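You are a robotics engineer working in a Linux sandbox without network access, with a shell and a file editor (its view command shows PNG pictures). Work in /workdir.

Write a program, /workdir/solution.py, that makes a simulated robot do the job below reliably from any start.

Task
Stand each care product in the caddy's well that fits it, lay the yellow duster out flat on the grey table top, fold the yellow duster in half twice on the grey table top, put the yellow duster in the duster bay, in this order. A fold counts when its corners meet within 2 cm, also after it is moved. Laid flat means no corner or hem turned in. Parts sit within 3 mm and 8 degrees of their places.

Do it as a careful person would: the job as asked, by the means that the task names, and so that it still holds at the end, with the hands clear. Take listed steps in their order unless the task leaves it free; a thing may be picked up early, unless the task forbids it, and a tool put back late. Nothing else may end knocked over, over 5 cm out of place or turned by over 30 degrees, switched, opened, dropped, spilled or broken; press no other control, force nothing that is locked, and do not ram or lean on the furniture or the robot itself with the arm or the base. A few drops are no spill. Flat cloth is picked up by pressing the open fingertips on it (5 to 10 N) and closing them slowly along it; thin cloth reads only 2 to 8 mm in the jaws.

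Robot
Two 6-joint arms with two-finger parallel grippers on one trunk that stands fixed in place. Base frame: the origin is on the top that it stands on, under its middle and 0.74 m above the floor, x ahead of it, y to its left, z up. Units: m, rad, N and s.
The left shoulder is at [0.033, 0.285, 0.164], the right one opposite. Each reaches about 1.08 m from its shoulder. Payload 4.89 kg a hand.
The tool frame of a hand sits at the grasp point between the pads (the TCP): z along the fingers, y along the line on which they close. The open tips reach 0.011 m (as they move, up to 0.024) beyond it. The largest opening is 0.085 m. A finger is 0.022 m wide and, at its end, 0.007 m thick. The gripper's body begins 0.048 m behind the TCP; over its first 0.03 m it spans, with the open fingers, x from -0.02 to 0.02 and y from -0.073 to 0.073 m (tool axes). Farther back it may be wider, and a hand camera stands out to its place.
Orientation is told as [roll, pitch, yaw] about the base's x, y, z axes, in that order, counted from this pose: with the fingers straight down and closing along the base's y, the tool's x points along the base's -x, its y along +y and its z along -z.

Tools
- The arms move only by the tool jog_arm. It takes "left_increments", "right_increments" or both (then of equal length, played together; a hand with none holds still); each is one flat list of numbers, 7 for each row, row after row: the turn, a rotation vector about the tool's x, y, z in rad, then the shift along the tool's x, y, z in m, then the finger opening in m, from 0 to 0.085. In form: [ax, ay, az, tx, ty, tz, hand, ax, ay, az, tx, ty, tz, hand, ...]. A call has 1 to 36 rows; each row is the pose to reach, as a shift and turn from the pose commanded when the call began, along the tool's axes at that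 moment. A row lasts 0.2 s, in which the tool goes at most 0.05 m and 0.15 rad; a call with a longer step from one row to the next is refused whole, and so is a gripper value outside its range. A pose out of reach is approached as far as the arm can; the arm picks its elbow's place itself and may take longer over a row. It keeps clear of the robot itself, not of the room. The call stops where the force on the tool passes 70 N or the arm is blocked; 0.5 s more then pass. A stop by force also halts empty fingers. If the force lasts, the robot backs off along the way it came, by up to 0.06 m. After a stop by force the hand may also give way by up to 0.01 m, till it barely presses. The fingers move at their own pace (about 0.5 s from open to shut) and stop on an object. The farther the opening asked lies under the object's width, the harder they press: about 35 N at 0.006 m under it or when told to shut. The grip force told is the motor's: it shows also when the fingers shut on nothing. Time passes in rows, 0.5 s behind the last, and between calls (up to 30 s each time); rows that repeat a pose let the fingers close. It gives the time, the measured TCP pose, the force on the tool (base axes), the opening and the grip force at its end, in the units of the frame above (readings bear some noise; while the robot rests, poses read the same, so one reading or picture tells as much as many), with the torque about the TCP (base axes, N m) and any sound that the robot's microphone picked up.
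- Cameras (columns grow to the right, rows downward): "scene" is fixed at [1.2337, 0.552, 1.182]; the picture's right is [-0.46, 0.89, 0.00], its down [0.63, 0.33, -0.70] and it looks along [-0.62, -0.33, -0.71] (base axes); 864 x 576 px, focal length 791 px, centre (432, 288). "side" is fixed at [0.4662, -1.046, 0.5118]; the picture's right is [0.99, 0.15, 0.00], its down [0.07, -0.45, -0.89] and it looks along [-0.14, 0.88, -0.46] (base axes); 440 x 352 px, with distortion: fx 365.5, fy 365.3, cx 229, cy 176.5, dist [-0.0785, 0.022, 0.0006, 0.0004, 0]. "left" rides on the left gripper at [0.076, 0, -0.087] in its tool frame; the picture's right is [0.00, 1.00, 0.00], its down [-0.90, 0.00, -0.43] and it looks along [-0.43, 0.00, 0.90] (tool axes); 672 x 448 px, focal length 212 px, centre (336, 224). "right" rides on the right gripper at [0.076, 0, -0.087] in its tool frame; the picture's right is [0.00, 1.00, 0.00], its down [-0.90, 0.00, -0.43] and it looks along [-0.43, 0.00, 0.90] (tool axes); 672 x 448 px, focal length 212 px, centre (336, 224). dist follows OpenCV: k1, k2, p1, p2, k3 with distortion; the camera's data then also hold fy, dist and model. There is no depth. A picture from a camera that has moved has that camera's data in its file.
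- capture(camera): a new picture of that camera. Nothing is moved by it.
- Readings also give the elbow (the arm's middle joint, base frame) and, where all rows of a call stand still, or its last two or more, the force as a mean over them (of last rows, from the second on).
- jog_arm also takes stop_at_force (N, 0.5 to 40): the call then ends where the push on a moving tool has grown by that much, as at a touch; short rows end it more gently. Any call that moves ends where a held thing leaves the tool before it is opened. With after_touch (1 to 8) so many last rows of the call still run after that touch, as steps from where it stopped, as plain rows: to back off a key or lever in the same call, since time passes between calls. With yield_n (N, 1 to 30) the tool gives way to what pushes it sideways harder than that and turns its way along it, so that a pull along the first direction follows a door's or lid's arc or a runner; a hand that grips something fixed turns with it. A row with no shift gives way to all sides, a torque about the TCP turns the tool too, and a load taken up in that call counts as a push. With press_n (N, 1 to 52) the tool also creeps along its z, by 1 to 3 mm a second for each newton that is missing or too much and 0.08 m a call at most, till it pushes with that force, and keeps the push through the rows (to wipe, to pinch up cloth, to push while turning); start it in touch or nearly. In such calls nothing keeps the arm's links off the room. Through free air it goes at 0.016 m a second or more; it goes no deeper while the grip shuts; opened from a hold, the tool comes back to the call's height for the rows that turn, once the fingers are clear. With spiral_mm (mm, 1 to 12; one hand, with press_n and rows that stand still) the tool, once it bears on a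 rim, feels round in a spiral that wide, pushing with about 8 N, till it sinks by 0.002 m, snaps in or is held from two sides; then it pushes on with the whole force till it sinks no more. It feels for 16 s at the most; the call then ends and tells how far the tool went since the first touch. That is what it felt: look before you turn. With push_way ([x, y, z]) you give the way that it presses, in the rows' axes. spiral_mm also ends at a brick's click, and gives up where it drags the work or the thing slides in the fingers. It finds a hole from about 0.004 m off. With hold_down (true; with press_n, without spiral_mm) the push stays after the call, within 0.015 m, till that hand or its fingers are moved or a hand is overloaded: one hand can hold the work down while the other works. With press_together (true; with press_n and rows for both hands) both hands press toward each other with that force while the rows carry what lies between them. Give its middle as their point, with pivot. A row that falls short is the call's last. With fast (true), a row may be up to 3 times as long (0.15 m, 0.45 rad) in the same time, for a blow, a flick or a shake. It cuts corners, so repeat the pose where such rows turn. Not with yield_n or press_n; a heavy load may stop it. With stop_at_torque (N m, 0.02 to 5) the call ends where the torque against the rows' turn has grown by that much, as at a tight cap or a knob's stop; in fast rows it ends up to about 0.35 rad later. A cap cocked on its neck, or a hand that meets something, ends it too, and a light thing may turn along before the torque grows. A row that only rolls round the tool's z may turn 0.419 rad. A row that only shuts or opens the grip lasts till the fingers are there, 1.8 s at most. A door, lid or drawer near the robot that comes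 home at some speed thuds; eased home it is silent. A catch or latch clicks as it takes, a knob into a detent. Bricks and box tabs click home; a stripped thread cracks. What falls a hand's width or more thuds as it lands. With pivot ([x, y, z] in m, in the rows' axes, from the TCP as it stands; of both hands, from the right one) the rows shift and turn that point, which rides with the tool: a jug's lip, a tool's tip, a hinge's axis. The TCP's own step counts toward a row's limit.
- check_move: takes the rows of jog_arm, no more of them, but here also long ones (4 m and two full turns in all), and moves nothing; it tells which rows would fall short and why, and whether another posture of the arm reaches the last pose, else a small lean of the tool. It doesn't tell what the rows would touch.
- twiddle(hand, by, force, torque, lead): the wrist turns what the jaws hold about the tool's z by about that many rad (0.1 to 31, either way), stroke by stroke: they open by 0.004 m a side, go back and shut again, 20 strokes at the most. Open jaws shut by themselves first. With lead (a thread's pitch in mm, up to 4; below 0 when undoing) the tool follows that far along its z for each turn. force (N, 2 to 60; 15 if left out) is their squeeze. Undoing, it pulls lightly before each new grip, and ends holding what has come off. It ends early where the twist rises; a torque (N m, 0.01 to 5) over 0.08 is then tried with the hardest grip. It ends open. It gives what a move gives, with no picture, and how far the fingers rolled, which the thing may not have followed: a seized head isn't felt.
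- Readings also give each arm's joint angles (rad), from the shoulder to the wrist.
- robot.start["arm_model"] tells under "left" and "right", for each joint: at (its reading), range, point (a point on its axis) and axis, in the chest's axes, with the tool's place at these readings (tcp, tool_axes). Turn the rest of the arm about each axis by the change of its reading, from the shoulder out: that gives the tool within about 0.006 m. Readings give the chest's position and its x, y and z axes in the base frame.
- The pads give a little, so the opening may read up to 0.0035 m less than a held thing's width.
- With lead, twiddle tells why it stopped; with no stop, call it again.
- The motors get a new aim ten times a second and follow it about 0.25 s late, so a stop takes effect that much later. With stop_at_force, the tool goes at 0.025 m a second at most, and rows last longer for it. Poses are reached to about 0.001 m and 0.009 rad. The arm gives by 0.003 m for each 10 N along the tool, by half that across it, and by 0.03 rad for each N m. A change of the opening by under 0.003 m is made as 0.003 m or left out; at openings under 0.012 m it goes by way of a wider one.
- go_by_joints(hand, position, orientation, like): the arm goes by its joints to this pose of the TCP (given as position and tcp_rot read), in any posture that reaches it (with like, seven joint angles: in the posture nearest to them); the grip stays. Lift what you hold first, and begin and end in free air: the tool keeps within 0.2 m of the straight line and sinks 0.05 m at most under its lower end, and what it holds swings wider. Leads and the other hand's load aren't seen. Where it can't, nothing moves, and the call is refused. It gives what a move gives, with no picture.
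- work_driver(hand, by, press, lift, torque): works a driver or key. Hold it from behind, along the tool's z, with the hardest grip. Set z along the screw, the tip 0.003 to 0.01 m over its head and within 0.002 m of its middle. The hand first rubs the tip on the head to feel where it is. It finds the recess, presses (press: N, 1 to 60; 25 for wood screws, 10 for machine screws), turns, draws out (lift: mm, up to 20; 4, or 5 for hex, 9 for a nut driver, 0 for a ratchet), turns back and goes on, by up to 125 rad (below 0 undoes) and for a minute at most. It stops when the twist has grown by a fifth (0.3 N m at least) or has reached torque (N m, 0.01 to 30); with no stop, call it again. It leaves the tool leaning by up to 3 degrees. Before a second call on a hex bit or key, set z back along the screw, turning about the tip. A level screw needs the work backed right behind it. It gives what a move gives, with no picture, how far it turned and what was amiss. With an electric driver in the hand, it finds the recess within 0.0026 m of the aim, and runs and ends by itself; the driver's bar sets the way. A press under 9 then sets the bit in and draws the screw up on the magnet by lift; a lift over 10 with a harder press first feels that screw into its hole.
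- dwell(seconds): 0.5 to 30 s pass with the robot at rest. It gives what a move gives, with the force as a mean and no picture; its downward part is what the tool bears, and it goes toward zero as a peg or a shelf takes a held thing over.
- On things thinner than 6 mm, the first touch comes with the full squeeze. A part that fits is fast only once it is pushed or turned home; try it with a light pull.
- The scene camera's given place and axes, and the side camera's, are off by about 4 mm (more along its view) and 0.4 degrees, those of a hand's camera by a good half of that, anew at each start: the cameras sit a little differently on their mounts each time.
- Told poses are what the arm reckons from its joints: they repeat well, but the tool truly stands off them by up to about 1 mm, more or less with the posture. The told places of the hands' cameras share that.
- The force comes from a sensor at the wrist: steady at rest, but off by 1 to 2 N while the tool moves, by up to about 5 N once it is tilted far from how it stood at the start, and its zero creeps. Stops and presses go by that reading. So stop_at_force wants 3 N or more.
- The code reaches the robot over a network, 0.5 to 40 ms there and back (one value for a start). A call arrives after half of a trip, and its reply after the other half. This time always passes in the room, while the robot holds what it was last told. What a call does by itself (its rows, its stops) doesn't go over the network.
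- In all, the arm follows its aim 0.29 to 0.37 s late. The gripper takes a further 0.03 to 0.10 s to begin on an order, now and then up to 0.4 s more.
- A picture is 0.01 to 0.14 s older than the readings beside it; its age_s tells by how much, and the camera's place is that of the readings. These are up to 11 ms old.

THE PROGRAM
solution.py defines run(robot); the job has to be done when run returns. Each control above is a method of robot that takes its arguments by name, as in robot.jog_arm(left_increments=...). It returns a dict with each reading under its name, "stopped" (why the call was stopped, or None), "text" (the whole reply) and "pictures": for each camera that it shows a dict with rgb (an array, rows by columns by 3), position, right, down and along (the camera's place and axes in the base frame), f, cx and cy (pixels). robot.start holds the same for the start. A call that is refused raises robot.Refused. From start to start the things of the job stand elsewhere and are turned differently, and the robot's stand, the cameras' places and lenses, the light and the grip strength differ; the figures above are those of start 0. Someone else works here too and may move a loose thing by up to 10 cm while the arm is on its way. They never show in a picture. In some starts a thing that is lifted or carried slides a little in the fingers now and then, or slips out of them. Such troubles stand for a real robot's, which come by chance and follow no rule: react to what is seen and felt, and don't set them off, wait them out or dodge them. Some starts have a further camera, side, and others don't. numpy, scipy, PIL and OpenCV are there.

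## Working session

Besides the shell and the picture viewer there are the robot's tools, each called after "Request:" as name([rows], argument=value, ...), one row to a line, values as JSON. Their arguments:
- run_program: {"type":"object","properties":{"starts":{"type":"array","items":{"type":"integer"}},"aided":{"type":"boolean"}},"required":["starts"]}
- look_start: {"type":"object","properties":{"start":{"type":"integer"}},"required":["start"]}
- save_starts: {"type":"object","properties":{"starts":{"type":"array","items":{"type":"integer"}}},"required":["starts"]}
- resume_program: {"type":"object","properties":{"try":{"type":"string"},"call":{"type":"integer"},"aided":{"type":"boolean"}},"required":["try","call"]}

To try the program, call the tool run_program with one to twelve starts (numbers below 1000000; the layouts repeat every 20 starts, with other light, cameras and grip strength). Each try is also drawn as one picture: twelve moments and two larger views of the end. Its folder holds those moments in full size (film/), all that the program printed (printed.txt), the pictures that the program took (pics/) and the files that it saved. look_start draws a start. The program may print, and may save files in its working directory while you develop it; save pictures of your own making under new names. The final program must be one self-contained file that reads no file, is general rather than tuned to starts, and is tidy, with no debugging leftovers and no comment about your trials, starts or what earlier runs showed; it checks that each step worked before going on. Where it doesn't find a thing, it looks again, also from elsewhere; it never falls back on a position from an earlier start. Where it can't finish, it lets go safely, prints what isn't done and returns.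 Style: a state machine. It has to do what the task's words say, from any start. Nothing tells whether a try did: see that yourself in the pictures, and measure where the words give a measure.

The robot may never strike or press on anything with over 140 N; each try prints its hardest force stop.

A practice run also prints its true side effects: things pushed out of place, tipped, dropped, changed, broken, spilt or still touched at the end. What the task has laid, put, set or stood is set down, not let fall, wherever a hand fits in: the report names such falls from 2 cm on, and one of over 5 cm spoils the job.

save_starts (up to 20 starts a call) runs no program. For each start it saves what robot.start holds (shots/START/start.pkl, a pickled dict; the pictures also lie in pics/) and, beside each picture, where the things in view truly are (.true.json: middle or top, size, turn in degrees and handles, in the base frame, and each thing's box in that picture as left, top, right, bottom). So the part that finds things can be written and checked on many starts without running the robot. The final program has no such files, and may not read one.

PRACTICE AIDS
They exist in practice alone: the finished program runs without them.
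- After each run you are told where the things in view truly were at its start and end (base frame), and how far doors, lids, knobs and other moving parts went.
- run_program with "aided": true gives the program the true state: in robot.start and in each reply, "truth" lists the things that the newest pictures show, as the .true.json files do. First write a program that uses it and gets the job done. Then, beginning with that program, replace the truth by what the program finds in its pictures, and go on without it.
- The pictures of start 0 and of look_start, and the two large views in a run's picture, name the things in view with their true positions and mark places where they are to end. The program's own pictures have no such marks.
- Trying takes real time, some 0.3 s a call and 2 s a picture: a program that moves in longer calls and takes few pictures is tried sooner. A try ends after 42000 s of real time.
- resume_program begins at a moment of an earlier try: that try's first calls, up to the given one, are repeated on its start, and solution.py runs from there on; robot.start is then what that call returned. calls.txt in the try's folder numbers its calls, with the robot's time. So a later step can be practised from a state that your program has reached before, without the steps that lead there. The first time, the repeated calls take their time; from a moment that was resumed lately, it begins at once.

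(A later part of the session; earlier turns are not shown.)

```bash
cd /workdir; ls; cat build.sh; wc -l src/*; cat src/00_head.py src/10_arms.py src/20_things.py
```

```text
__pycache__
build.sh
close.py
exp
looks.py
old
pics
runs
shots
show.py
solution.py
src
start0
tools.py
v
vt.py
#!/bin/bash
cat src/[0-5]*.py "$@" > solution.py; python3 -m py_compile solution.py
   67 src/00_head.py
  149 src/10_arms.py
  238 src/20_things.py
  191 src/30_motion.py
   92 src/40_pictures.py
  127 src/42_fit.py
  122 src/43_products.py
  113 src/44_outline.py
  121 src/50_plan.py
   70 src/55_pinch.py
  144 src/60_scene.py
  289 src/70_stock.py
 1723 total
"""Stand seven care products in their wells, then spread, fold and stow a duster.

The job is a state machine (class Job, at the end). Below it lie a model of the
two arms, a motion layer, and the picture analysis for caddy, products and cloth.

A pose is the array [x, y, z, yaw, pitch, roll] of a hand's grasp point in the
base frame. Its yaw is not wrapped: it stays within half a turn of the arm's
heading, so that a straight line between two poses never winds up the wrist.
"""
import itertools
import math
import time
from collections import Counter, deque
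from dataclasses import dataclass, replace
from functools import cached_property

import cv2
import numpy as np
from scipy import ndimage
from scipy.spatial.transform import Rotation

HANDS = ("left", "right")
OTHER = {"left": "right", "right": "left"}
UP = np.array([0.0, 0.0, 1.0])
OPEN = 0.085


class Trouble(Exception):
    """A step has not worked; the state machine decides how to go on."""


def norm(v):
    return np.linalg.norm(v, axis=-1)


def unit(v):
    v = np.asarray(v, float)
    return v / np.maximum(norm(v), 1e-9)[..., None]


def dot(a, b):
    return (a * b).sum(-1)


def wrap(angle, period=2 * math.pi):
    return (angle + period / 2) % period - period / 2


def bearing(v):
    v = np.asarray(v)
    return np.arctan2(v[..., 1], v[..., 0])


def direction(angle):
    return np.stack([np.cos(angle), np.sin(angle)], -1)


def across(v):
    """The plane vector v turned left by a right angle."""
    return np.stack([-v[..., 1], v[..., 0]], -1)


def at_height(xy, z):
    xy = np.asarray(xy, float)[..., :2]
    return np.concatenate([xy, np.broadcast_to(z, xy.shape[:-1])[..., None]], -1)


# ---------------------------------------------------------------- the arms

UPPER_ARM, FOREARM, WRIST_LINK, TOOL_LENGTH = 0.425, 0.392, 0.1, 0.242
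SHOULDER_SIDE, FOREARM_SIDE, WRIST_SIDE = 0.138, 0.007, 0.134
WRIST_TURN = 2.95
FINGERS_DOWN = np.diag([-1.0, 1.0, -1.0])
MAST = [((0.0, 0.0, 0.03), (-0.02, 0.0, 0.09), 3, 0.048),
        ((-0.02, 0.0, 0.10), (-0.24, 0.0, 1.0), 24, 0.030)]


def make_pose(place, yaw=0.0, pitch=0.0, roll=0.0):
    place = np.asarray(place, float)
    parts = np.broadcast_arrays(place[..., 0], place[..., 1], place[..., 2], yaw, pitch, roll)
    return np.stack(parts, -1)


def moved(pose, shift=(0.0, 0.0, 0.0), z=None):
    pose = np.array(pose, float)
    pose[..., :len(shift)] += shift
    if z is not None:
        pose[..., 2] = z
    return pose


def tool_axes(pose):
    pose = np.asarray(pose, float)
    turn = Rotation.from_euler("ZYX", pose.reshape(-1, 6)[:, 3:]).as_matrix()
    return (turn @ FINGERS_DOWN).reshape(pose.shape[:-1] + (3, 3))


def tip_length(opening):
    """How far the fingertips reach beyond the grasp point."""
    return math.sqrt(0.0571 ** 2 - (opening / 2 - 0.0049) ** 2) - 0.0325


def strung(links):
    """Balls (centres, radii) along links given as (start, end, count, radius)."""
    centres = [np.linspace(a, b, n, axis=-2) for a, b, n, _ in links]
    radii = [np.full(n, r) for _, _, n, r in links]
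    return np.concatenate(centres, -2), np.concatenate(radii)


def joined(*balls):
    return np.concatenate([c for c, _ in balls], -2), np.concatenate([r for _, r in balls])


def ball_gap(a, b):
    """The least distance between two sets of balls."""
    (p, r), (q, s) = a, b
    square = dot(p, p)[..., None] + dot(q, q)[..., None, :] - 2 * p @ np.swapaxes(q, -1, -2)
    return (np.sqrt(np.maximum(square, 0)) - r[:, None] - s).min((-1, -2))


def carried(balls, pose):
    """Balls given in the tool frame, with the tool at this pose."""
    return pose[..., None, :3] + balls[0] @ np.swapaxes(tool_axes(pose), -1, -2), balls[1]


def bottom(balls):
    return (balls[0][..., 2] - balls[1]).min(-1)


def finger_balls(opening):
    """Both fingers with their links, in the tool frame."""
    half, tip = opening / 2, tip_length(opening)
    knuckle = (0.055 + 0.008 * opening / OPEN, -0.063 - 0.024 * opening / OPEN)
    links = []
    for x, y in itertools.product((-1, 1), repeat=2):
        pad, joint = y * (half + 0.0035), (0.007 * x, y * (half + 0.024), tip - 0.051)
        links += [((0.007 * x, pad, tip - 0.004), (0.007 * x, pad, tip - 0.034), 4, 0.005),
                  ((0.007 * x, y * (half + 0.010), tip - 0.040), joint, 2, 0.009),
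                  (joint, (0.007 * x, y * knuckle[0], knuckle[1]), 3, 0.011),
                  ((0.013 * x, y * (half + 0.008), tip - 0.046), (0.013 * x, y * 0.014, -0.075), 3, 0.008)]
    return strung(links)


PALM = strung([((0, -0.028, -0.068), (0, 0.028, -0.068), 3, 0.021),
               ((0, 0, -0.105), (0, 0, -0.20), 4, 0.042),
               ((-0.046, -0.01, -0.092), (-0.046, 0.01, -0.092), 2, 0.022),
               ((0.055, 0, -0.108), (0.080, 0, -0.094), 2, 0.020)])


class Arm:
    """Closed-form kinematics of one arm, elbow up, for one pose or many."""

    def __init__(self, start, hand):
        self.foot = np.add(start["chest position"], start["arm_model"][hand]["point"][0])
        self.inward = -1.0 if hand == "left" else 1.0

    def heading(self, pose):
        wrist = pose[..., :3] - TOOL_LENGTH * tool_axes(pose)[..., 2] - self.foot
        side = np.arcsin(WRIST_SIDE / np.maximum(norm(wrist[..., :2]), WRIST_SIDE))
        return bearing(wrist) - self.inward * side

    def unwound(self, pose):
        pose = np.array(pose, float)
        heading = self.heading(pose)
        pose[..., 3] = heading + wrap(pose[..., 3] - heading)
        return pose

    def body(self, pose, opening):
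        """The arm's parts as balls, and the slack (m) left to its reach and joints."""
        pose = np.asarray(pose, float)
        axes, heading = tool_axes(pose), self.heading(pose)
        fingers = axes[..., 2]
        ahead = at_height(direction(heading), 0.0)
        side = self.inward * np.cross(UP, ahead)
        link = unit(np.cross(fingers, self.inward * side))
        wrist = pose[..., :3] - TOOL_LENGTH * fingers
        bend = wrist - WRIST_LINK * link
        out, high = dot(bend - self.foot, ahead), bend[..., 2] - self.foot[2]
        span = np.hypot(out, high)
        cosine = (UPPER_ARM ** 2 + span ** 2 - FOREARM ** 2) / (2 * UPPER_ARM * np.maximum(span, 1e-3))
        lean = np.arctan2(out, high) - np.arccos(np.clip(cosine, -1, 1))
        foot = np.broadcast_to(self.foot, ahead.shape)
        elbow = foot + UPPER_ARM * (np.sin(lean)[..., None] * ahead + np.cos(lean)[..., None] * UP)
        end = bend - (WRIST_SIDE - FOREARM_SIDE) * side
        slack = np.minimum.reduce([
            UPPER_ARM + FOREARM - 0.006 - span, span - 0.14, 0.2 * (lean + 1.55),
            norm((wrist - self.foot)[..., :2]) - WRIST_SIDE - 0.015,
            0.2 * (WRIST_TURN - np.abs(pose[..., 3] - heading))])
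        return {
            "slack": slack,
            "fingers": carried(finger_balls(opening), pose),
            "palm": carried(PALM, pose),
            "wrist": strung([(wrist, wrist - 0.02 * fingers, 2, 0.046),
                             (wrist, bend - 0.02 * link, 4, 0.044),
                             (bend, end - 0.02 * side, 4, 0.044)]),
            "forearm": strung([(end, elbow + FOREARM_SIDE * side, 10, 0.047)]),
            "trunk": strung([(foot - 0.15 * UP, foot - 0.11 * UP, 2, 0.076),
                             (foot - 0.06 * UP, foot + 0.02 * UP, 3, 0.064),
                             (foot, foot + 0.165 * side, 5, 0.064),
                             (foot + SHOULDER_SIDE * side, elbow + SHOULDER_SIDE * side, 11, 0.056),
                             (elbow, elbow + 0.165 * side, 4, 0.064)]),
        }


def whole(body):
    return joined(*(body[part] for part in ("fingers", "palm", "wrist", "forearm", "trunk")))


def own_gap(body):
    """The room that an arm keeps from its limits, from itself, from the mast and from the table."""
    hand = joined(body["fingers"], body["palm"])
    return np.minimum.reduce([body["slack"] + 0.02, ball_gap(joined(hand, body["wrist"]), body["trunk"]),
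                              ball_gap(hand, body["forearm"]), ball_gap(whole(body), strung(MAST)),
                              bottom(body["fingers"]) + 0.04, bottom(joined(body["palm"], body["wrist"])) + 0.005])


# ---------------------------------------------------------------- the things


@dataclass
class Wire:
    """Points on a solid's edges, each with its tangent and the normals of the two faces there.

    An edge that is not sharp shows only where it is part of the silhouette.
    """
    points: np.ndarray
    tangents: np.ndarray
    faces: np.ndarray
    sharp: np.ndarray

    @classmethod
    def of(cls, pieces):
        pieces = [np.broadcast_arrays(*(np.asarray(part, float) for part in piece)) for piece in pieces]
        points, tangents, first, second, sharp = map(np.concatenate, zip(*pieces))
        return cls(points, tangents, np.array([first, second]), sharp[:, 0] > 0)

    def shown(self, eyes):
        first, second = (eyes @ faces.T > dot(faces, self.points) for faces in self.faces)
        return (first != second) | (first & self.sharp)


def line(a, b, first, second, sharp=True, step=0.004):
    """A straight piece of a wire."""
    a, b = np.asarray(a, float), np.asarray(b, float)
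    count = max(1, round(norm(b - a) / step))
    return a + (np.arange(count)[:, None] + 0.5) / count * (b - a), (b - a) / count, first, second, sharp


def ring(middle, radius, square, first, second, sharp=True, step=0.004):
    """A round or square piece of a wire; its two faces are given as (outward, upward)."""
    count = 4 * max(3, round(radius * math.pi / 2 / step))
    share = (np.arange(count) + 0.5) / count
    out = at_height(direction((np.floor(4 * share) / 4 if square else share) * 2 * math.pi), 0.0)
    along = np.cross(UP, out)
    points = middle + radius * (out + square * along * (8 * share[:, None] % 2 - 1))
    tangents = along * radius * (8 if square else 2 * math.pi) / count
    return points, tangents, first[0] * out + first[1] * UP, second[0] * out + second[1] * UP, sharp


@dataclass(frozen=True)
class Kind:
    """A product. Its profile lists (height, radius, colour from there on) in mm from the foot up."""
    name: str
    grip_height: float
    well: tuple
    well_radius: float
    profile: tuple
    square: bool = False

    @cached_property
    def outline(self):
        return np.array([row[:2] for row in self.profile]) / 1000

    @property
    def height(self):
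        return self.outline[-1, 0]

    @property
    def radius(self):
        return self.outline[:, 1].max()

    @property
    def width(self):
        return 2 * float(np.interp(self.grip_height, *self.outline.T))

    @cached_property
    def faces(self):
        """The normals (outward, upward) of the bottom, of each band and of the top."""
        rise, widening = unit(np.diff(self.outline, axis=0)).T
        return np.vstack([(0, -1), np.column_stack([rise, -widening]), (0, 1)])

    @cached_property
    def wire(self):
        colours = [row[2] for row in self.profile]
        pieces = []
        for i, (height, radius) in enumerate(self.outline):
            sharp = i + 1 == len(colours) or (i > 0 and colours[i] != colours[i - 1])
            pieces.append(ring(height * UP, radius, self.square, *self.faces[i:i + 2], sharp))
        half = math.pi / (4 if self.square else 20)
        for (low, r0), (top, r1), (out, up) in zip(self.outline, self.outline[1:], self.faces[1:]):
            for angle in np.arange(half, 2 * math.pi, 2 * half) if top - low > 0.004 else ():
                spoke = direction(angle) * (math.sqrt(2) if self.square else 1.0)
                sides = [at_height(out * direction(angle + turn), up) for turn in (-half, half)]
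                pieces.append(line(at_height(r0 * spoke, low), at_height(r1 * spoke, top), *sides, False, 0.007))
        return Wire.of(pieces)

    @cached_property
    def skin(self):
        """Patches of the surface: places, normals scaled by their share of their colour, colour numbers."""
        rows = []
        edges = np.vstack([self.outline, (self.height, 0.0)])
        for a, b, face, (_, _, colour) in zip(edges, edges[1:], self.faces[1:], self.profile):
            count = round(norm(b - a) / 0.012 + 0.2)
            for share, angle in itertools.product((np.arange(count) + 0.5) / max(count, 1), range(8)):
                height, radius = a + share * (b - a)
                out = direction(math.pi / 2 * (angle // 2) if self.square else math.pi / 4 * angle)
                area = norm(b - a) / count * radius
                rows.append([*radius * out, height, *area * face[0] * out, area * face[1], list(COLOURS).index(colour)])
        points, normals, colours = np.split(np.array(rows), [3, 6], 1)
        colours = colours[:, 0].astype(int)
        return points, normals / np.bincount(colours, norm(normals))[colours, None], colours


# Middle and spread of log(red / green), log(blue / green) and log(green), with the table's grey as white.
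COLOURS = {
    "gold": ((0.2, -0.6, 0.0), (0.13, 0.25, 0.7)),
    "sage": ((-0.11, -0.03, -0.45), (0.06, 0.09, 0.5)),
    "steel": ((0.0, 0.02, 0.0), (0.08, 0.08, 0.8)),
    "amber": ((0.33, -0.52, -0.4), (0.1, 0.16, 0.65)),
    "blue": ((-0.22, 0.44, -0.7), (0.2, 0.2, 0.8)),
    "white": ((0.0, 0.0, 0.1), (0.07, 0.07, 0.55)),
    "red": ((0.95, -0.05, -1.05), (0.33, 0.16, 0.6)),
    "brown": ((0.45, -0.5, -0.95), (0.17, 0.33, 0.5)),
    "black": ((0.04, 0.0, -1.1), (0.1, 0.1, 0.6)),
    "beech": ((0.19, -0.3, -0.4), (0.08, 0.11, 0.5)),
    "bristle": ((0.07, -0.19, 0.0), (0.08, 0.09, 0.7)),
}
KINDS = (
    Kind("beeswax tin", 0.038, (0.023, 0.0), 0.0285,
         ((0, 26.5, "gold"), (1, 27.7, "gold"), (40.5, 28.1, "gold"), (43, 26.3, "gold"))),
    Kind("paint pot", 0.047, (-0.026, 0.077), 0.024,
         ((0, 21.2, "sage"), (2.5, 23, "sage"), (51, 23.2, "steel"), (59, 23.3, "steel"))),
    Kind("filler stick", 0.047, (0.033, 0.074), 0.0096,
         ((0, 7.9, "amber"), (1, 8.9, "amber"), (59, 8.9, "amber"), (60, 7.9, "amber")), square=True),
    Kind("scratch pen", 0.060, (-0.038, 0.020), 0.009,
         ((0, 7, "blue"), (1.5, 8.2, "blue"), (73, 8.3, "blue"), (75, 7, "blue"))),
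    Kind("glue bottle", 0.046, (0.031, -0.0738), 0.0155,
         ((0, 13.8, "white"), (1.8, 15.1, "white"), (54.5, 15.1, "white"), (63, 7.8, "red"),
          (72, 7.7, "red"), (88, 2.8, "red"))),
    Kind("oil bottle", 0.064, (-0.029, -0.0798), 0.0195,
         ((0, 17.3, "brown"), (1.5, 18.7, "brown"), (74.5, 18.8, "brown"), (88.4, 12, "black"),
          (102, 12.2, "black"), (105, 11.5, "black"))),
    Kind("wax brush", 0.068, (-0.037, -0.025), 0.0115,
         ((0, 9.6, "beech"), (1, 10.9, "beech"), (59, 11.2, "steel"), (77.5, 11.5, "bristle"),
          (98, 12.3, "bristle"), (106, 9, "bristle"))),
)
BLOCK_HALF, BLOCK_TOP, WELL_FLOOR = (0.06, 0.11), 0.0275, 0.006
BAY_MIDDLE, BAY_HALF, BAY_FLOOR = (0.162, 0.0), (0.102, 0.104), 0.006
WALL, WALL_TOP = 0.006, 0.0345


def turned_axes(yaw, tilt=0.0):
    return tool_axes(make_pose((0, 0, 0), yaw, tilt)) @ FINGERS_DOWN


def box_distance(*beyond):
    beyond = np.stack(beyond, -1)
    return norm(np.maximum(beyond, 0)) + np.minimum(beyond.max(-1), 0)


@dataclass
class Product:
    """Where a product is: the middle of its foot, and the yaw and tilt of its axis."""
    kind: Kind
    origin: np.ndarray
    yaw: float = 0.0
    tilt: float = 0.0

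    @cached_property
    def axes(self):
        return turned_axes(self.yaw, self.tilt)

    @property
    def wire(self):
        return self.kind.wire

    @property
    def upright(self):
        return abs(self.tilt) < 0.3

    @property
    def middle(self):
        return self.point(self.kind.height / 2)

    def point(self, height):
        return self.origin + height * self.axes[..., 2]

    def distance(self, points):
        local = (points - self.origin) @ self.axes
        out = np.abs(local[..., :2]).max(-1) if self.kind.square else norm(local[..., :2])
        high = local[..., 2]
        return box_distance(out - np.interp(high, *self.kind.outline.T), np.maximum(high - self.kind.height, -high))


def caddy_wire():
    (back, side), front = BLOCK_HALF, BAY_MIDDLE[0] + BAY_HALF[0]
    x, y = np.eye(3)[:2]
    pieces = [ring((*kind.well, BLOCK_TOP), kind.well_radius, kind.square, (0, 1), (-1, 0)) for kind in KINDS]
    for z, flat in ((BLOCK_TOP, UP), (0.0, -UP)):
        pieces.append(line((-back, -side, z), (-back, side, z), flat, -x))
        pieces += [line((-back, s * side, z), (back, s * side, z), flat, s * y) for s in (-1, 1)]
    for z, flat, inset in ((WALL_TOP, UP, 0.0), (0.0, -UP, 0.0), (WALL_TOP, UP, WALL)):
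        out, end, half = (-1 if inset else 1), front + WALL - inset, side - inset
        pieces.append(line((end, -half, z), (end, half, z), flat, out * x, step=0.008))
        pieces += [line((back, s * half, z), (end, s * half, z), flat, out * s * y, step=0.008) for s in (-1, 1)]
    return Wire.of(pieces)


@dataclass
class Caddy:
    """The caddy's frame: on the table under the middle of its block of wells, x towards the bay."""
    origin: np.ndarray
    yaw: float
    wire = caddy_wire()

    @cached_property
    def axes(self):
        return turned_axes(self.yaw)

    def to_base(self, points):
        return self.origin + np.asarray(points) @ self.axes.T

    def seat(self, kind):
        return Product(kind, self.to_base([*kind.well, WELL_FLOOR]), self.yaw)

    def distance(self, points):
        x, y, z = np.moveaxis((points - self.origin) @ self.axes, -1, 0)
        block = box_distance(np.abs(x) - BLOCK_HALF[0], np.abs(y) - BLOCK_HALF[1], z - BLOCK_TOP)
        bay = box_distance(np.abs(x - BAY_MIDDLE[0]) - BAY_HALF[0], np.abs(y) - BAY_HALF[1])
        return np.minimum(block, box_distance(np.abs(bay - WALL / 2) - WALL / 2, z - WALL_TOP))

    def footprint(self, points):
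        """How far points lie outside the caddy, seen from above."""
        x, y, _ = np.moveaxis((at_height(points, 0.0) - self.origin) @ self.axes, -1, 0)
        front = BAY_MIDDLE[0] + BAY_HALF[0] + WALL
        return box_distance(np.maximum(x - front, -BLOCK_HALF[0] - x), np.abs(y) - BLOCK_HALF[1])


def room_gap(balls, things):
    centres, radii = balls
    gaps = [(thing.distance(centres) - radii).min(-1) for thing in things]
    return np.minimum.reduce(gaps + [np.full(centres.shape[:-2], 1.0)])
```

```bash
cd /workdir; cat src/30_motion.py src/40_pictures.py
```

```text
# ---------------------------------------------------------------- moving

ROWS_PER_CALL, ROW_SHIFT, ROW_TURN = 36, 0.045, 0.135
OWN_MARGIN, ARMS_MARGIN = 0.012, 0.02
GIVE_PER_NEWTON = 0.0003
PARKING = {"left": make_pose([[0.50, 0.50, 0.40]]),
           "right": make_pose([[0.50, -0.50, 0.40], [0.53, -0.42, 0.40], [0.56, -0.34, 0.40], [0.58, -0.26, 0.40]])}


def row_count(a, b, step=ROW_SHIFT):
    turn = Rotation.from_matrix(tool_axes(a).T @ tool_axes(b)).magnitude()
    turn = max(turn, norm(b[3:] - a[3:]))
    return max(1, math.ceil(norm(b[:3] - a[:3]) / step - 1e-6), math.ceil(turn / ROW_TURN))


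def traced(poses, step=ROW_SHIFT):
    """All rows along straight lines through these poses, the first included."""
    lines = [np.linspace(a, b, row_count(a, b, step) + 1)[1:] for a, b in zip(poses, poses[1:])]
    return np.concatenate([np.asarray(poses[:1], float)] + lines)


class Hands:
    """Drives the two hands and keeps track of what they were told."""

    def __init__(self, robot):
        self.robot = robot
        self.arm = {hand: Arm(robot.start, hand) for hand in HANDS}
        self.reading = dict(robot.start)
        self.aim = {hand: self.pose(hand) for hand in HANDS}
        self.opening = {hand: min(self.width(hand), OPEN) for hand in HANDS}
        self.parked = {hand: PARKING[hand][0] for hand in HANDS}
        self.load = dict.fromkeys(HANDS)
        self.out_of_reach = []

    def pose(self, hand):
        roll, pitch, yaw = self.reading[f"{hand}_tcp_rot"]
        return self.arm[hand].unwound(make_pose(self.reading[f"{hand}_position"], yaw, pitch, roll))

    def width(self, hand):
        return self.reading[f"{hand}_width"]

    def body(self, hand, pose=None):
        return self.arm[hand].body(self.aim[hand] if pose is None else pose, self.opening[hand])

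    def call(self, name, **arguments):
        try:
            reply = getattr(self.robot, name)(**arguments)
        except self.robot.Refused as refusal:
            raise Trouble(f"{name} was refused: {refusal}") from refusal
        self.reading.update(reply)
        return reply

    def increments(self, hand, poses, openings):
        axes = tool_axes(self.aim[hand])
        turns = Rotation.from_matrix(axes.T @ tool_axes(poses)).as_rotvec()
        shifts = (poses[:, :3] - self.aim[hand][:3]) @ axes
        return np.column_stack([turns, shifts, np.clip(openings, 0, OPEN)]).ravel().tolist()

    def play(self, rows, openings=None, **options):
        """Play rows of poses for one hand or both; tells why they stopped, or None."""
        count = len(next(iter(rows.values())))
        openings = {hand: np.broadcast_to((openings or {}).get(hand, self.opening[hand]), count)
                    for hand in rows}
        for first in range(0, count, ROWS_PER_CALL):
            part = slice(first, first + ROWS_PER_CALL)
            lists = {f"{hand}_increments": self.increments(hand, np.asarray(poses[part]), openings[hand][part])
                     for hand, poses in rows.items()}
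            stopped = self.call("jog_arm", **lists, **options)["stopped"]
            for hand, poses in rows.items():
                self.aim[hand], self.opening[hand] = np.array(poses[part][-1]), float(openings[hand][part][-1])
                self.follow(hand, 0.0 if stopped or "press_n" in options else 0.006)
                push = options.get("press_n", 0.0) * tool_axes(self.aim[hand]) @ options.get("push_way", UP)
                self.aim[hand][:3] += GIVE_PER_NEWTON * push
            if stopped:
                return stopped
        return None

    def follow(self, hand, tolerance):
        """Take the aim from the readings where the rows no longer tell it."""
        pose = self.pose(hand)
        if norm(pose[3:] - self.aim[hand][3:]) > 0.03:
            self.aim[hand] = pose
        elif norm(pose[:3] - self.aim[hand][:3]) >= tolerance:
            self.aim[hand][:3] = pose[:3]

    def move(self, paths, step=ROW_SHIFT, openings=None, **options):
        """Go through lists of poses, the hands in step; tells why it stopped, or None."""
        paths = {hand: [self.aim[hand], *np.reshape(path, (-1, 6))] for hand, path in paths.items()}
        rows = {hand: [] for hand in paths}
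        for leg in range(1, max(map(len, paths.values()))):
            ends = {hand: (path[min(leg, len(path)) - 1], path[min(leg, len(path) - 1)])
                    for hand, path in paths.items()}
            count = max(row_count(a, b, step) for a, b in ends.values())
            for hand, (a, b) in ends.items():
                rows[hand] += list(np.linspace(a, b, count + 1)[1:])
        return self.play(rows, openings, **options)

    def go(self, paths, step=ROW_SHIFT, openings=None):
        """A move through free air, which has to arrive."""
        stopped = self.move(paths, step, openings)
        if stopped:
            raise Trouble(stopped)
        for hand, path in paths.items():
            goal = np.reshape(path, (-1, 6))[-1]
            if norm(self.pose(hand)[:3] - goal[:3]) > 0.012 or norm(self.pose(hand)[3:] - goal[3:]) > 0.06:
                self.out_of_reach.append((hand, goal))
                raise Trouble(f"the {hand} hand fell short")

    def grip(self, openings):
        return self.play({hand: [self.aim[hand]] for hand in openings}, openings)

    def rise(self, height):
        """Draw each hand that is lower straight up to this height."""
        for hand in HANDS:
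            if self.aim[hand][2] < height - 0.005:
                self.move({hand: moved(self.aim[hand], z=height)})

    def reachable(self, hand, poses):
        """Which poses are not like one that this hand has fallen short of."""
        fine = np.ones(poses.shape[:-1], bool)
        for goal in (goal for tried, goal in self.out_of_reach if tried == hand):
            off = poses - goal
            fine &= (norm(off[..., :3]) > 0.04) | (np.abs(off[..., 3]) > 0.45) | (norm(off[..., 4:]) > 0.12)
        return fine

    def gap(self, hand, poses, opening, things, other=None):
        """The room that each pose leaves; below zero it must not be used."""
        body = self.arm[hand].body(poses, opening)
        balls = whole(body)
        gaps = [own_gap(body) - OWN_MARGIN, room_gap(balls, things),
                ball_gap(balls, whole(self.body(OTHER[hand], other))) - ARMS_MARGIN]
        if self.load[hand] is not None:
            gaps.append(room_gap(carried(self.load[hand], poses), things))
        return np.minimum.reduce(gaps)

    def route(self, hand, goal, things, lowest=0.0):
        """The shortest of a few simple ways to a pose that keeps clear, or None."""
        start, ways = self.aim[hand], [[goal]]
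        for z in (0.0, 0.16, 0.22, 0.32, 0.42):
            z = max(z, start[2], goal[2], lowest)
            first, last = moved(start, z=z), moved(goal, z=z)
            ways.append([first, last, goal])
            for x, share in itertools.product((0.36, 0.48), (0.15, 0.5, 0.85)):
                via = first + share * (last - first)
                via[0] = max(via[0], x)
                ways += [[via, goal], [first, via, last, goal]]
        ends = self.gap(hand, np.array([start, goal]), self.opening[hand], things)
        for way in sorted(ways, key=lambda way: len(traced([start] + way))):
            poses = traced([start] + way, 0.02)
            travelled = np.minimum(norm(poses[:, :2] - start[:2]), norm(poses[:, :2] - goal[:2]))
            needed = np.minimum(0.012, min(ends[0], max(ends[1], 0.0)) - 0.001 + 0.3 * travelled)
            if poses[travelled > 0.001, 2].min(initial=1.0) >= lowest - 1e-6:
                if (self.gap(hand, poses, self.opening[hand], things) >= needed).all():
                    return way
        return None

    def travel(self, hand, goal, things, opening=None, lowest=0.0):
        goal = self.arm[hand].unwound(goal)
        way = self.route(hand, goal, things, lowest)
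        if way is None:
            self.out_of_reach.append((hand, goal))
            raise Trouble(f"no clear way for the {hand} hand")
        self.go({hand: way}, openings=None if opening is None else {hand: opening})

    def choose_parking(self, things):
        for hand, poses in PARKING.items():
            gaps = room_gap(whole(self.body(hand, poses)), things)
            self.parked[hand] = poses[np.argmax(np.minimum(gaps, 0.015))]

    def arrange(self, goals, things, openings=None, lowest=0.0):
        """Bring the hands to these poses and park a hand that has none: together if that is clear, else in turn."""
        goals = {hand: self.arm[hand].unwound(goals.get(hand, self.parked[hand])) for hand in HANDS}
        openings = {hand: (openings or {}).get(hand, OPEN) for hand in HANDS}
        count = max(row_count(self.aim[hand], goals[hand], 0.02) for hand in HANDS)
        lines = {hand: np.linspace(self.aim[hand], goals[hand], count + 1) for hand in HANDS}
        gaps = [self.gap(hand, lines[hand], max(openings[hand], self.opening[hand]), things, lines[OTHER[hand]])
                for hand in HANDS]
        if np.min(gaps) > 0.008 and min(line[:, 2].min() for line in lines.values()) >= lowest:
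            self.go(goals, openings=openings)
            return
        waiting = [hand for hand in HANDS if norm(self.aim[hand] - goals[hand]) > 0.005]
        if len(waiting) == 2 and all(self.route(hand, goals[hand], things, lowest) is None for hand in HANDS):
            for hand in sorted(HANDS, key=lambda hand: self.route(hand, self.parked[hand], things, lowest) is None):
                self.travel(hand, self.parked[hand], things, lowest=lowest)
        waiting.sort(key=lambda hand: (self.route(hand, goals[hand], things, lowest) is None, -goals[hand][2]))
        for hand in waiting:
            self.travel(hand, goals[hand], things, openings[hand], lowest)
        if any(abs(openings[hand] - self.opening[hand]) > 0.002 for hand in HANDS):
            self.grip(openings)


# ---------------------------------------------------------------- pictures


def sampled(image, pixels):
    """The image's values at these pixels, interpolated; zero outside it."""
    flat = np.float32(pixels).reshape(-1, 2)
    padded = np.resize(flat, (max(1, -(-len(flat) // 1024)), 1024, 2))
    values = cv2.remap(image, padded, None, cv2.INTER_LINEAR).reshape(-1, *image.shape[2:])
    return values[:len(flat)].reshape(pixels.shape[:-1] + image.shape[2:])


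def blurred(image, sigma):
    return cv2.GaussianBlur(image, (0, 0), sigma)


class Picture:
    """A hand camera's picture, with the table's grey as its white and the arms masked."""

    def __init__(self, shot, arms, mount=np.zeros(6)):
        self.shot = shot
        self.focal, self.centre = shot["f"], np.array([shot["cx"], shot["cy"]]) - 0.5
        self.remount(mount)
        rgb = np.asarray(shot["rgb"], np.float32) + 2
        size = rgb.shape[1::-1]
        pixels = np.stack(np.meshgrid(*(np.arange(1.5, n, 4) for n in size)), -1)
        hidden = self.covered(self.rays(pixels), arms)
        self.free = np.float32(cv2.resize(np.float32(~hidden), size) > 0.75)
        self.colour = rgb / self.table_grey(rgb[2::4, 2::4], self.on_plane(pixels, 0.0), ~hidden)

    def remount(self, mount):
        """Set the camera's place and axes, corrected by a turn and a shift in its own frame."""
        told = np.array([self.shot[key] for key in ("right", "down", "along")])
        self.axes = Rotation.from_rotvec(mount[:3]).as_matrix() @ told
        self.place = self.shot["position"] + mount[3:] @ told

    def covered(self, rays, balls):
        centres, radii = balls[0] - self.place, balls[1]
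        reach = dot(centres, centres) - radii ** 2
        ahead = (reach > 0.02 ** 2) & (centres @ self.axes[2] > 0)
        return (np.float32(rays) @ np.float32(centres[ahead] / np.sqrt(reach[ahead, None])).T > 1).any(-1)

    @staticmethod
    def table_grey(rgb, places, free):
        dull = rgb.min(-1) > 0.68 * rgb.max(-1)
        near = (np.abs(places[..., 0] - 0.28) < 0.25) & (np.abs(places[..., 1]) < 0.55)
        samples = rgb[free & dull & near & (rgb.mean(-1) > 60)]
        return np.median(samples if len(samples) > 200 else rgb[free], 0)

    def project(self, points):
        local = (points - self.place) @ self.axes.T
        return self.centre + self.focal * local[..., :2] / np.maximum(local[..., 2:], 1e-3)

    def rays(self, pixels):
        return unit(at_height((pixels - self.centre) / self.focal, 1.0) @ self.axes)

    def on_plane(self, pixels, z):
        rays = self.rays(pixels)
        return self.place + rays * ((self.place[2] - z) / np.maximum(-rays[..., 2:], 1e-3))

    def sees(self, pixels):
        return sampled(self.free, pixels) > 0.99

    @cached_property
    def tints(self):
        """log(red / green), log(blue / green) and log(green) for each pixel."""
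        red, green, blue = np.moveaxis(np.log(blurred(self.colour, 0.7) + 0.02), -1, 0)
        return np.dstack([red - green, blue - green, green])

    @cached_property
    def slopes(self):
        """How fast brightness and colour change across and down the picture, in shade as in light."""
        smooth = blurred(self.colour, 0.7)
        level = blurred(self.colour, 2.0) + 0.08
        slopes = []
        for order in ((1, 0), (0, 1)):
            slope = cv2.Scharr(smooth, cv2.CV_32F, *order) / (32 * level)
            grey = slope.mean(-1, keepdims=True)
            slopes.append(grey + 2.0 * (slope - grey))
        return slopes

    @cached_property
    def grain(self):
        """The edges as a field: twice their direction, with a length of one where they are clear."""
        x, y = self.slopes
        field = np.dstack([dot(y, y) - dot(x, x), -2 * dot(x, y)])
        return blurred(field / (dot(x, x) + dot(y, y) + 0.004)[..., None], 0.8)


def yellowness(colour):
    return 1 - colour[..., 2] / np.maximum(colour[..., :2].max(-1), 0.05)
```

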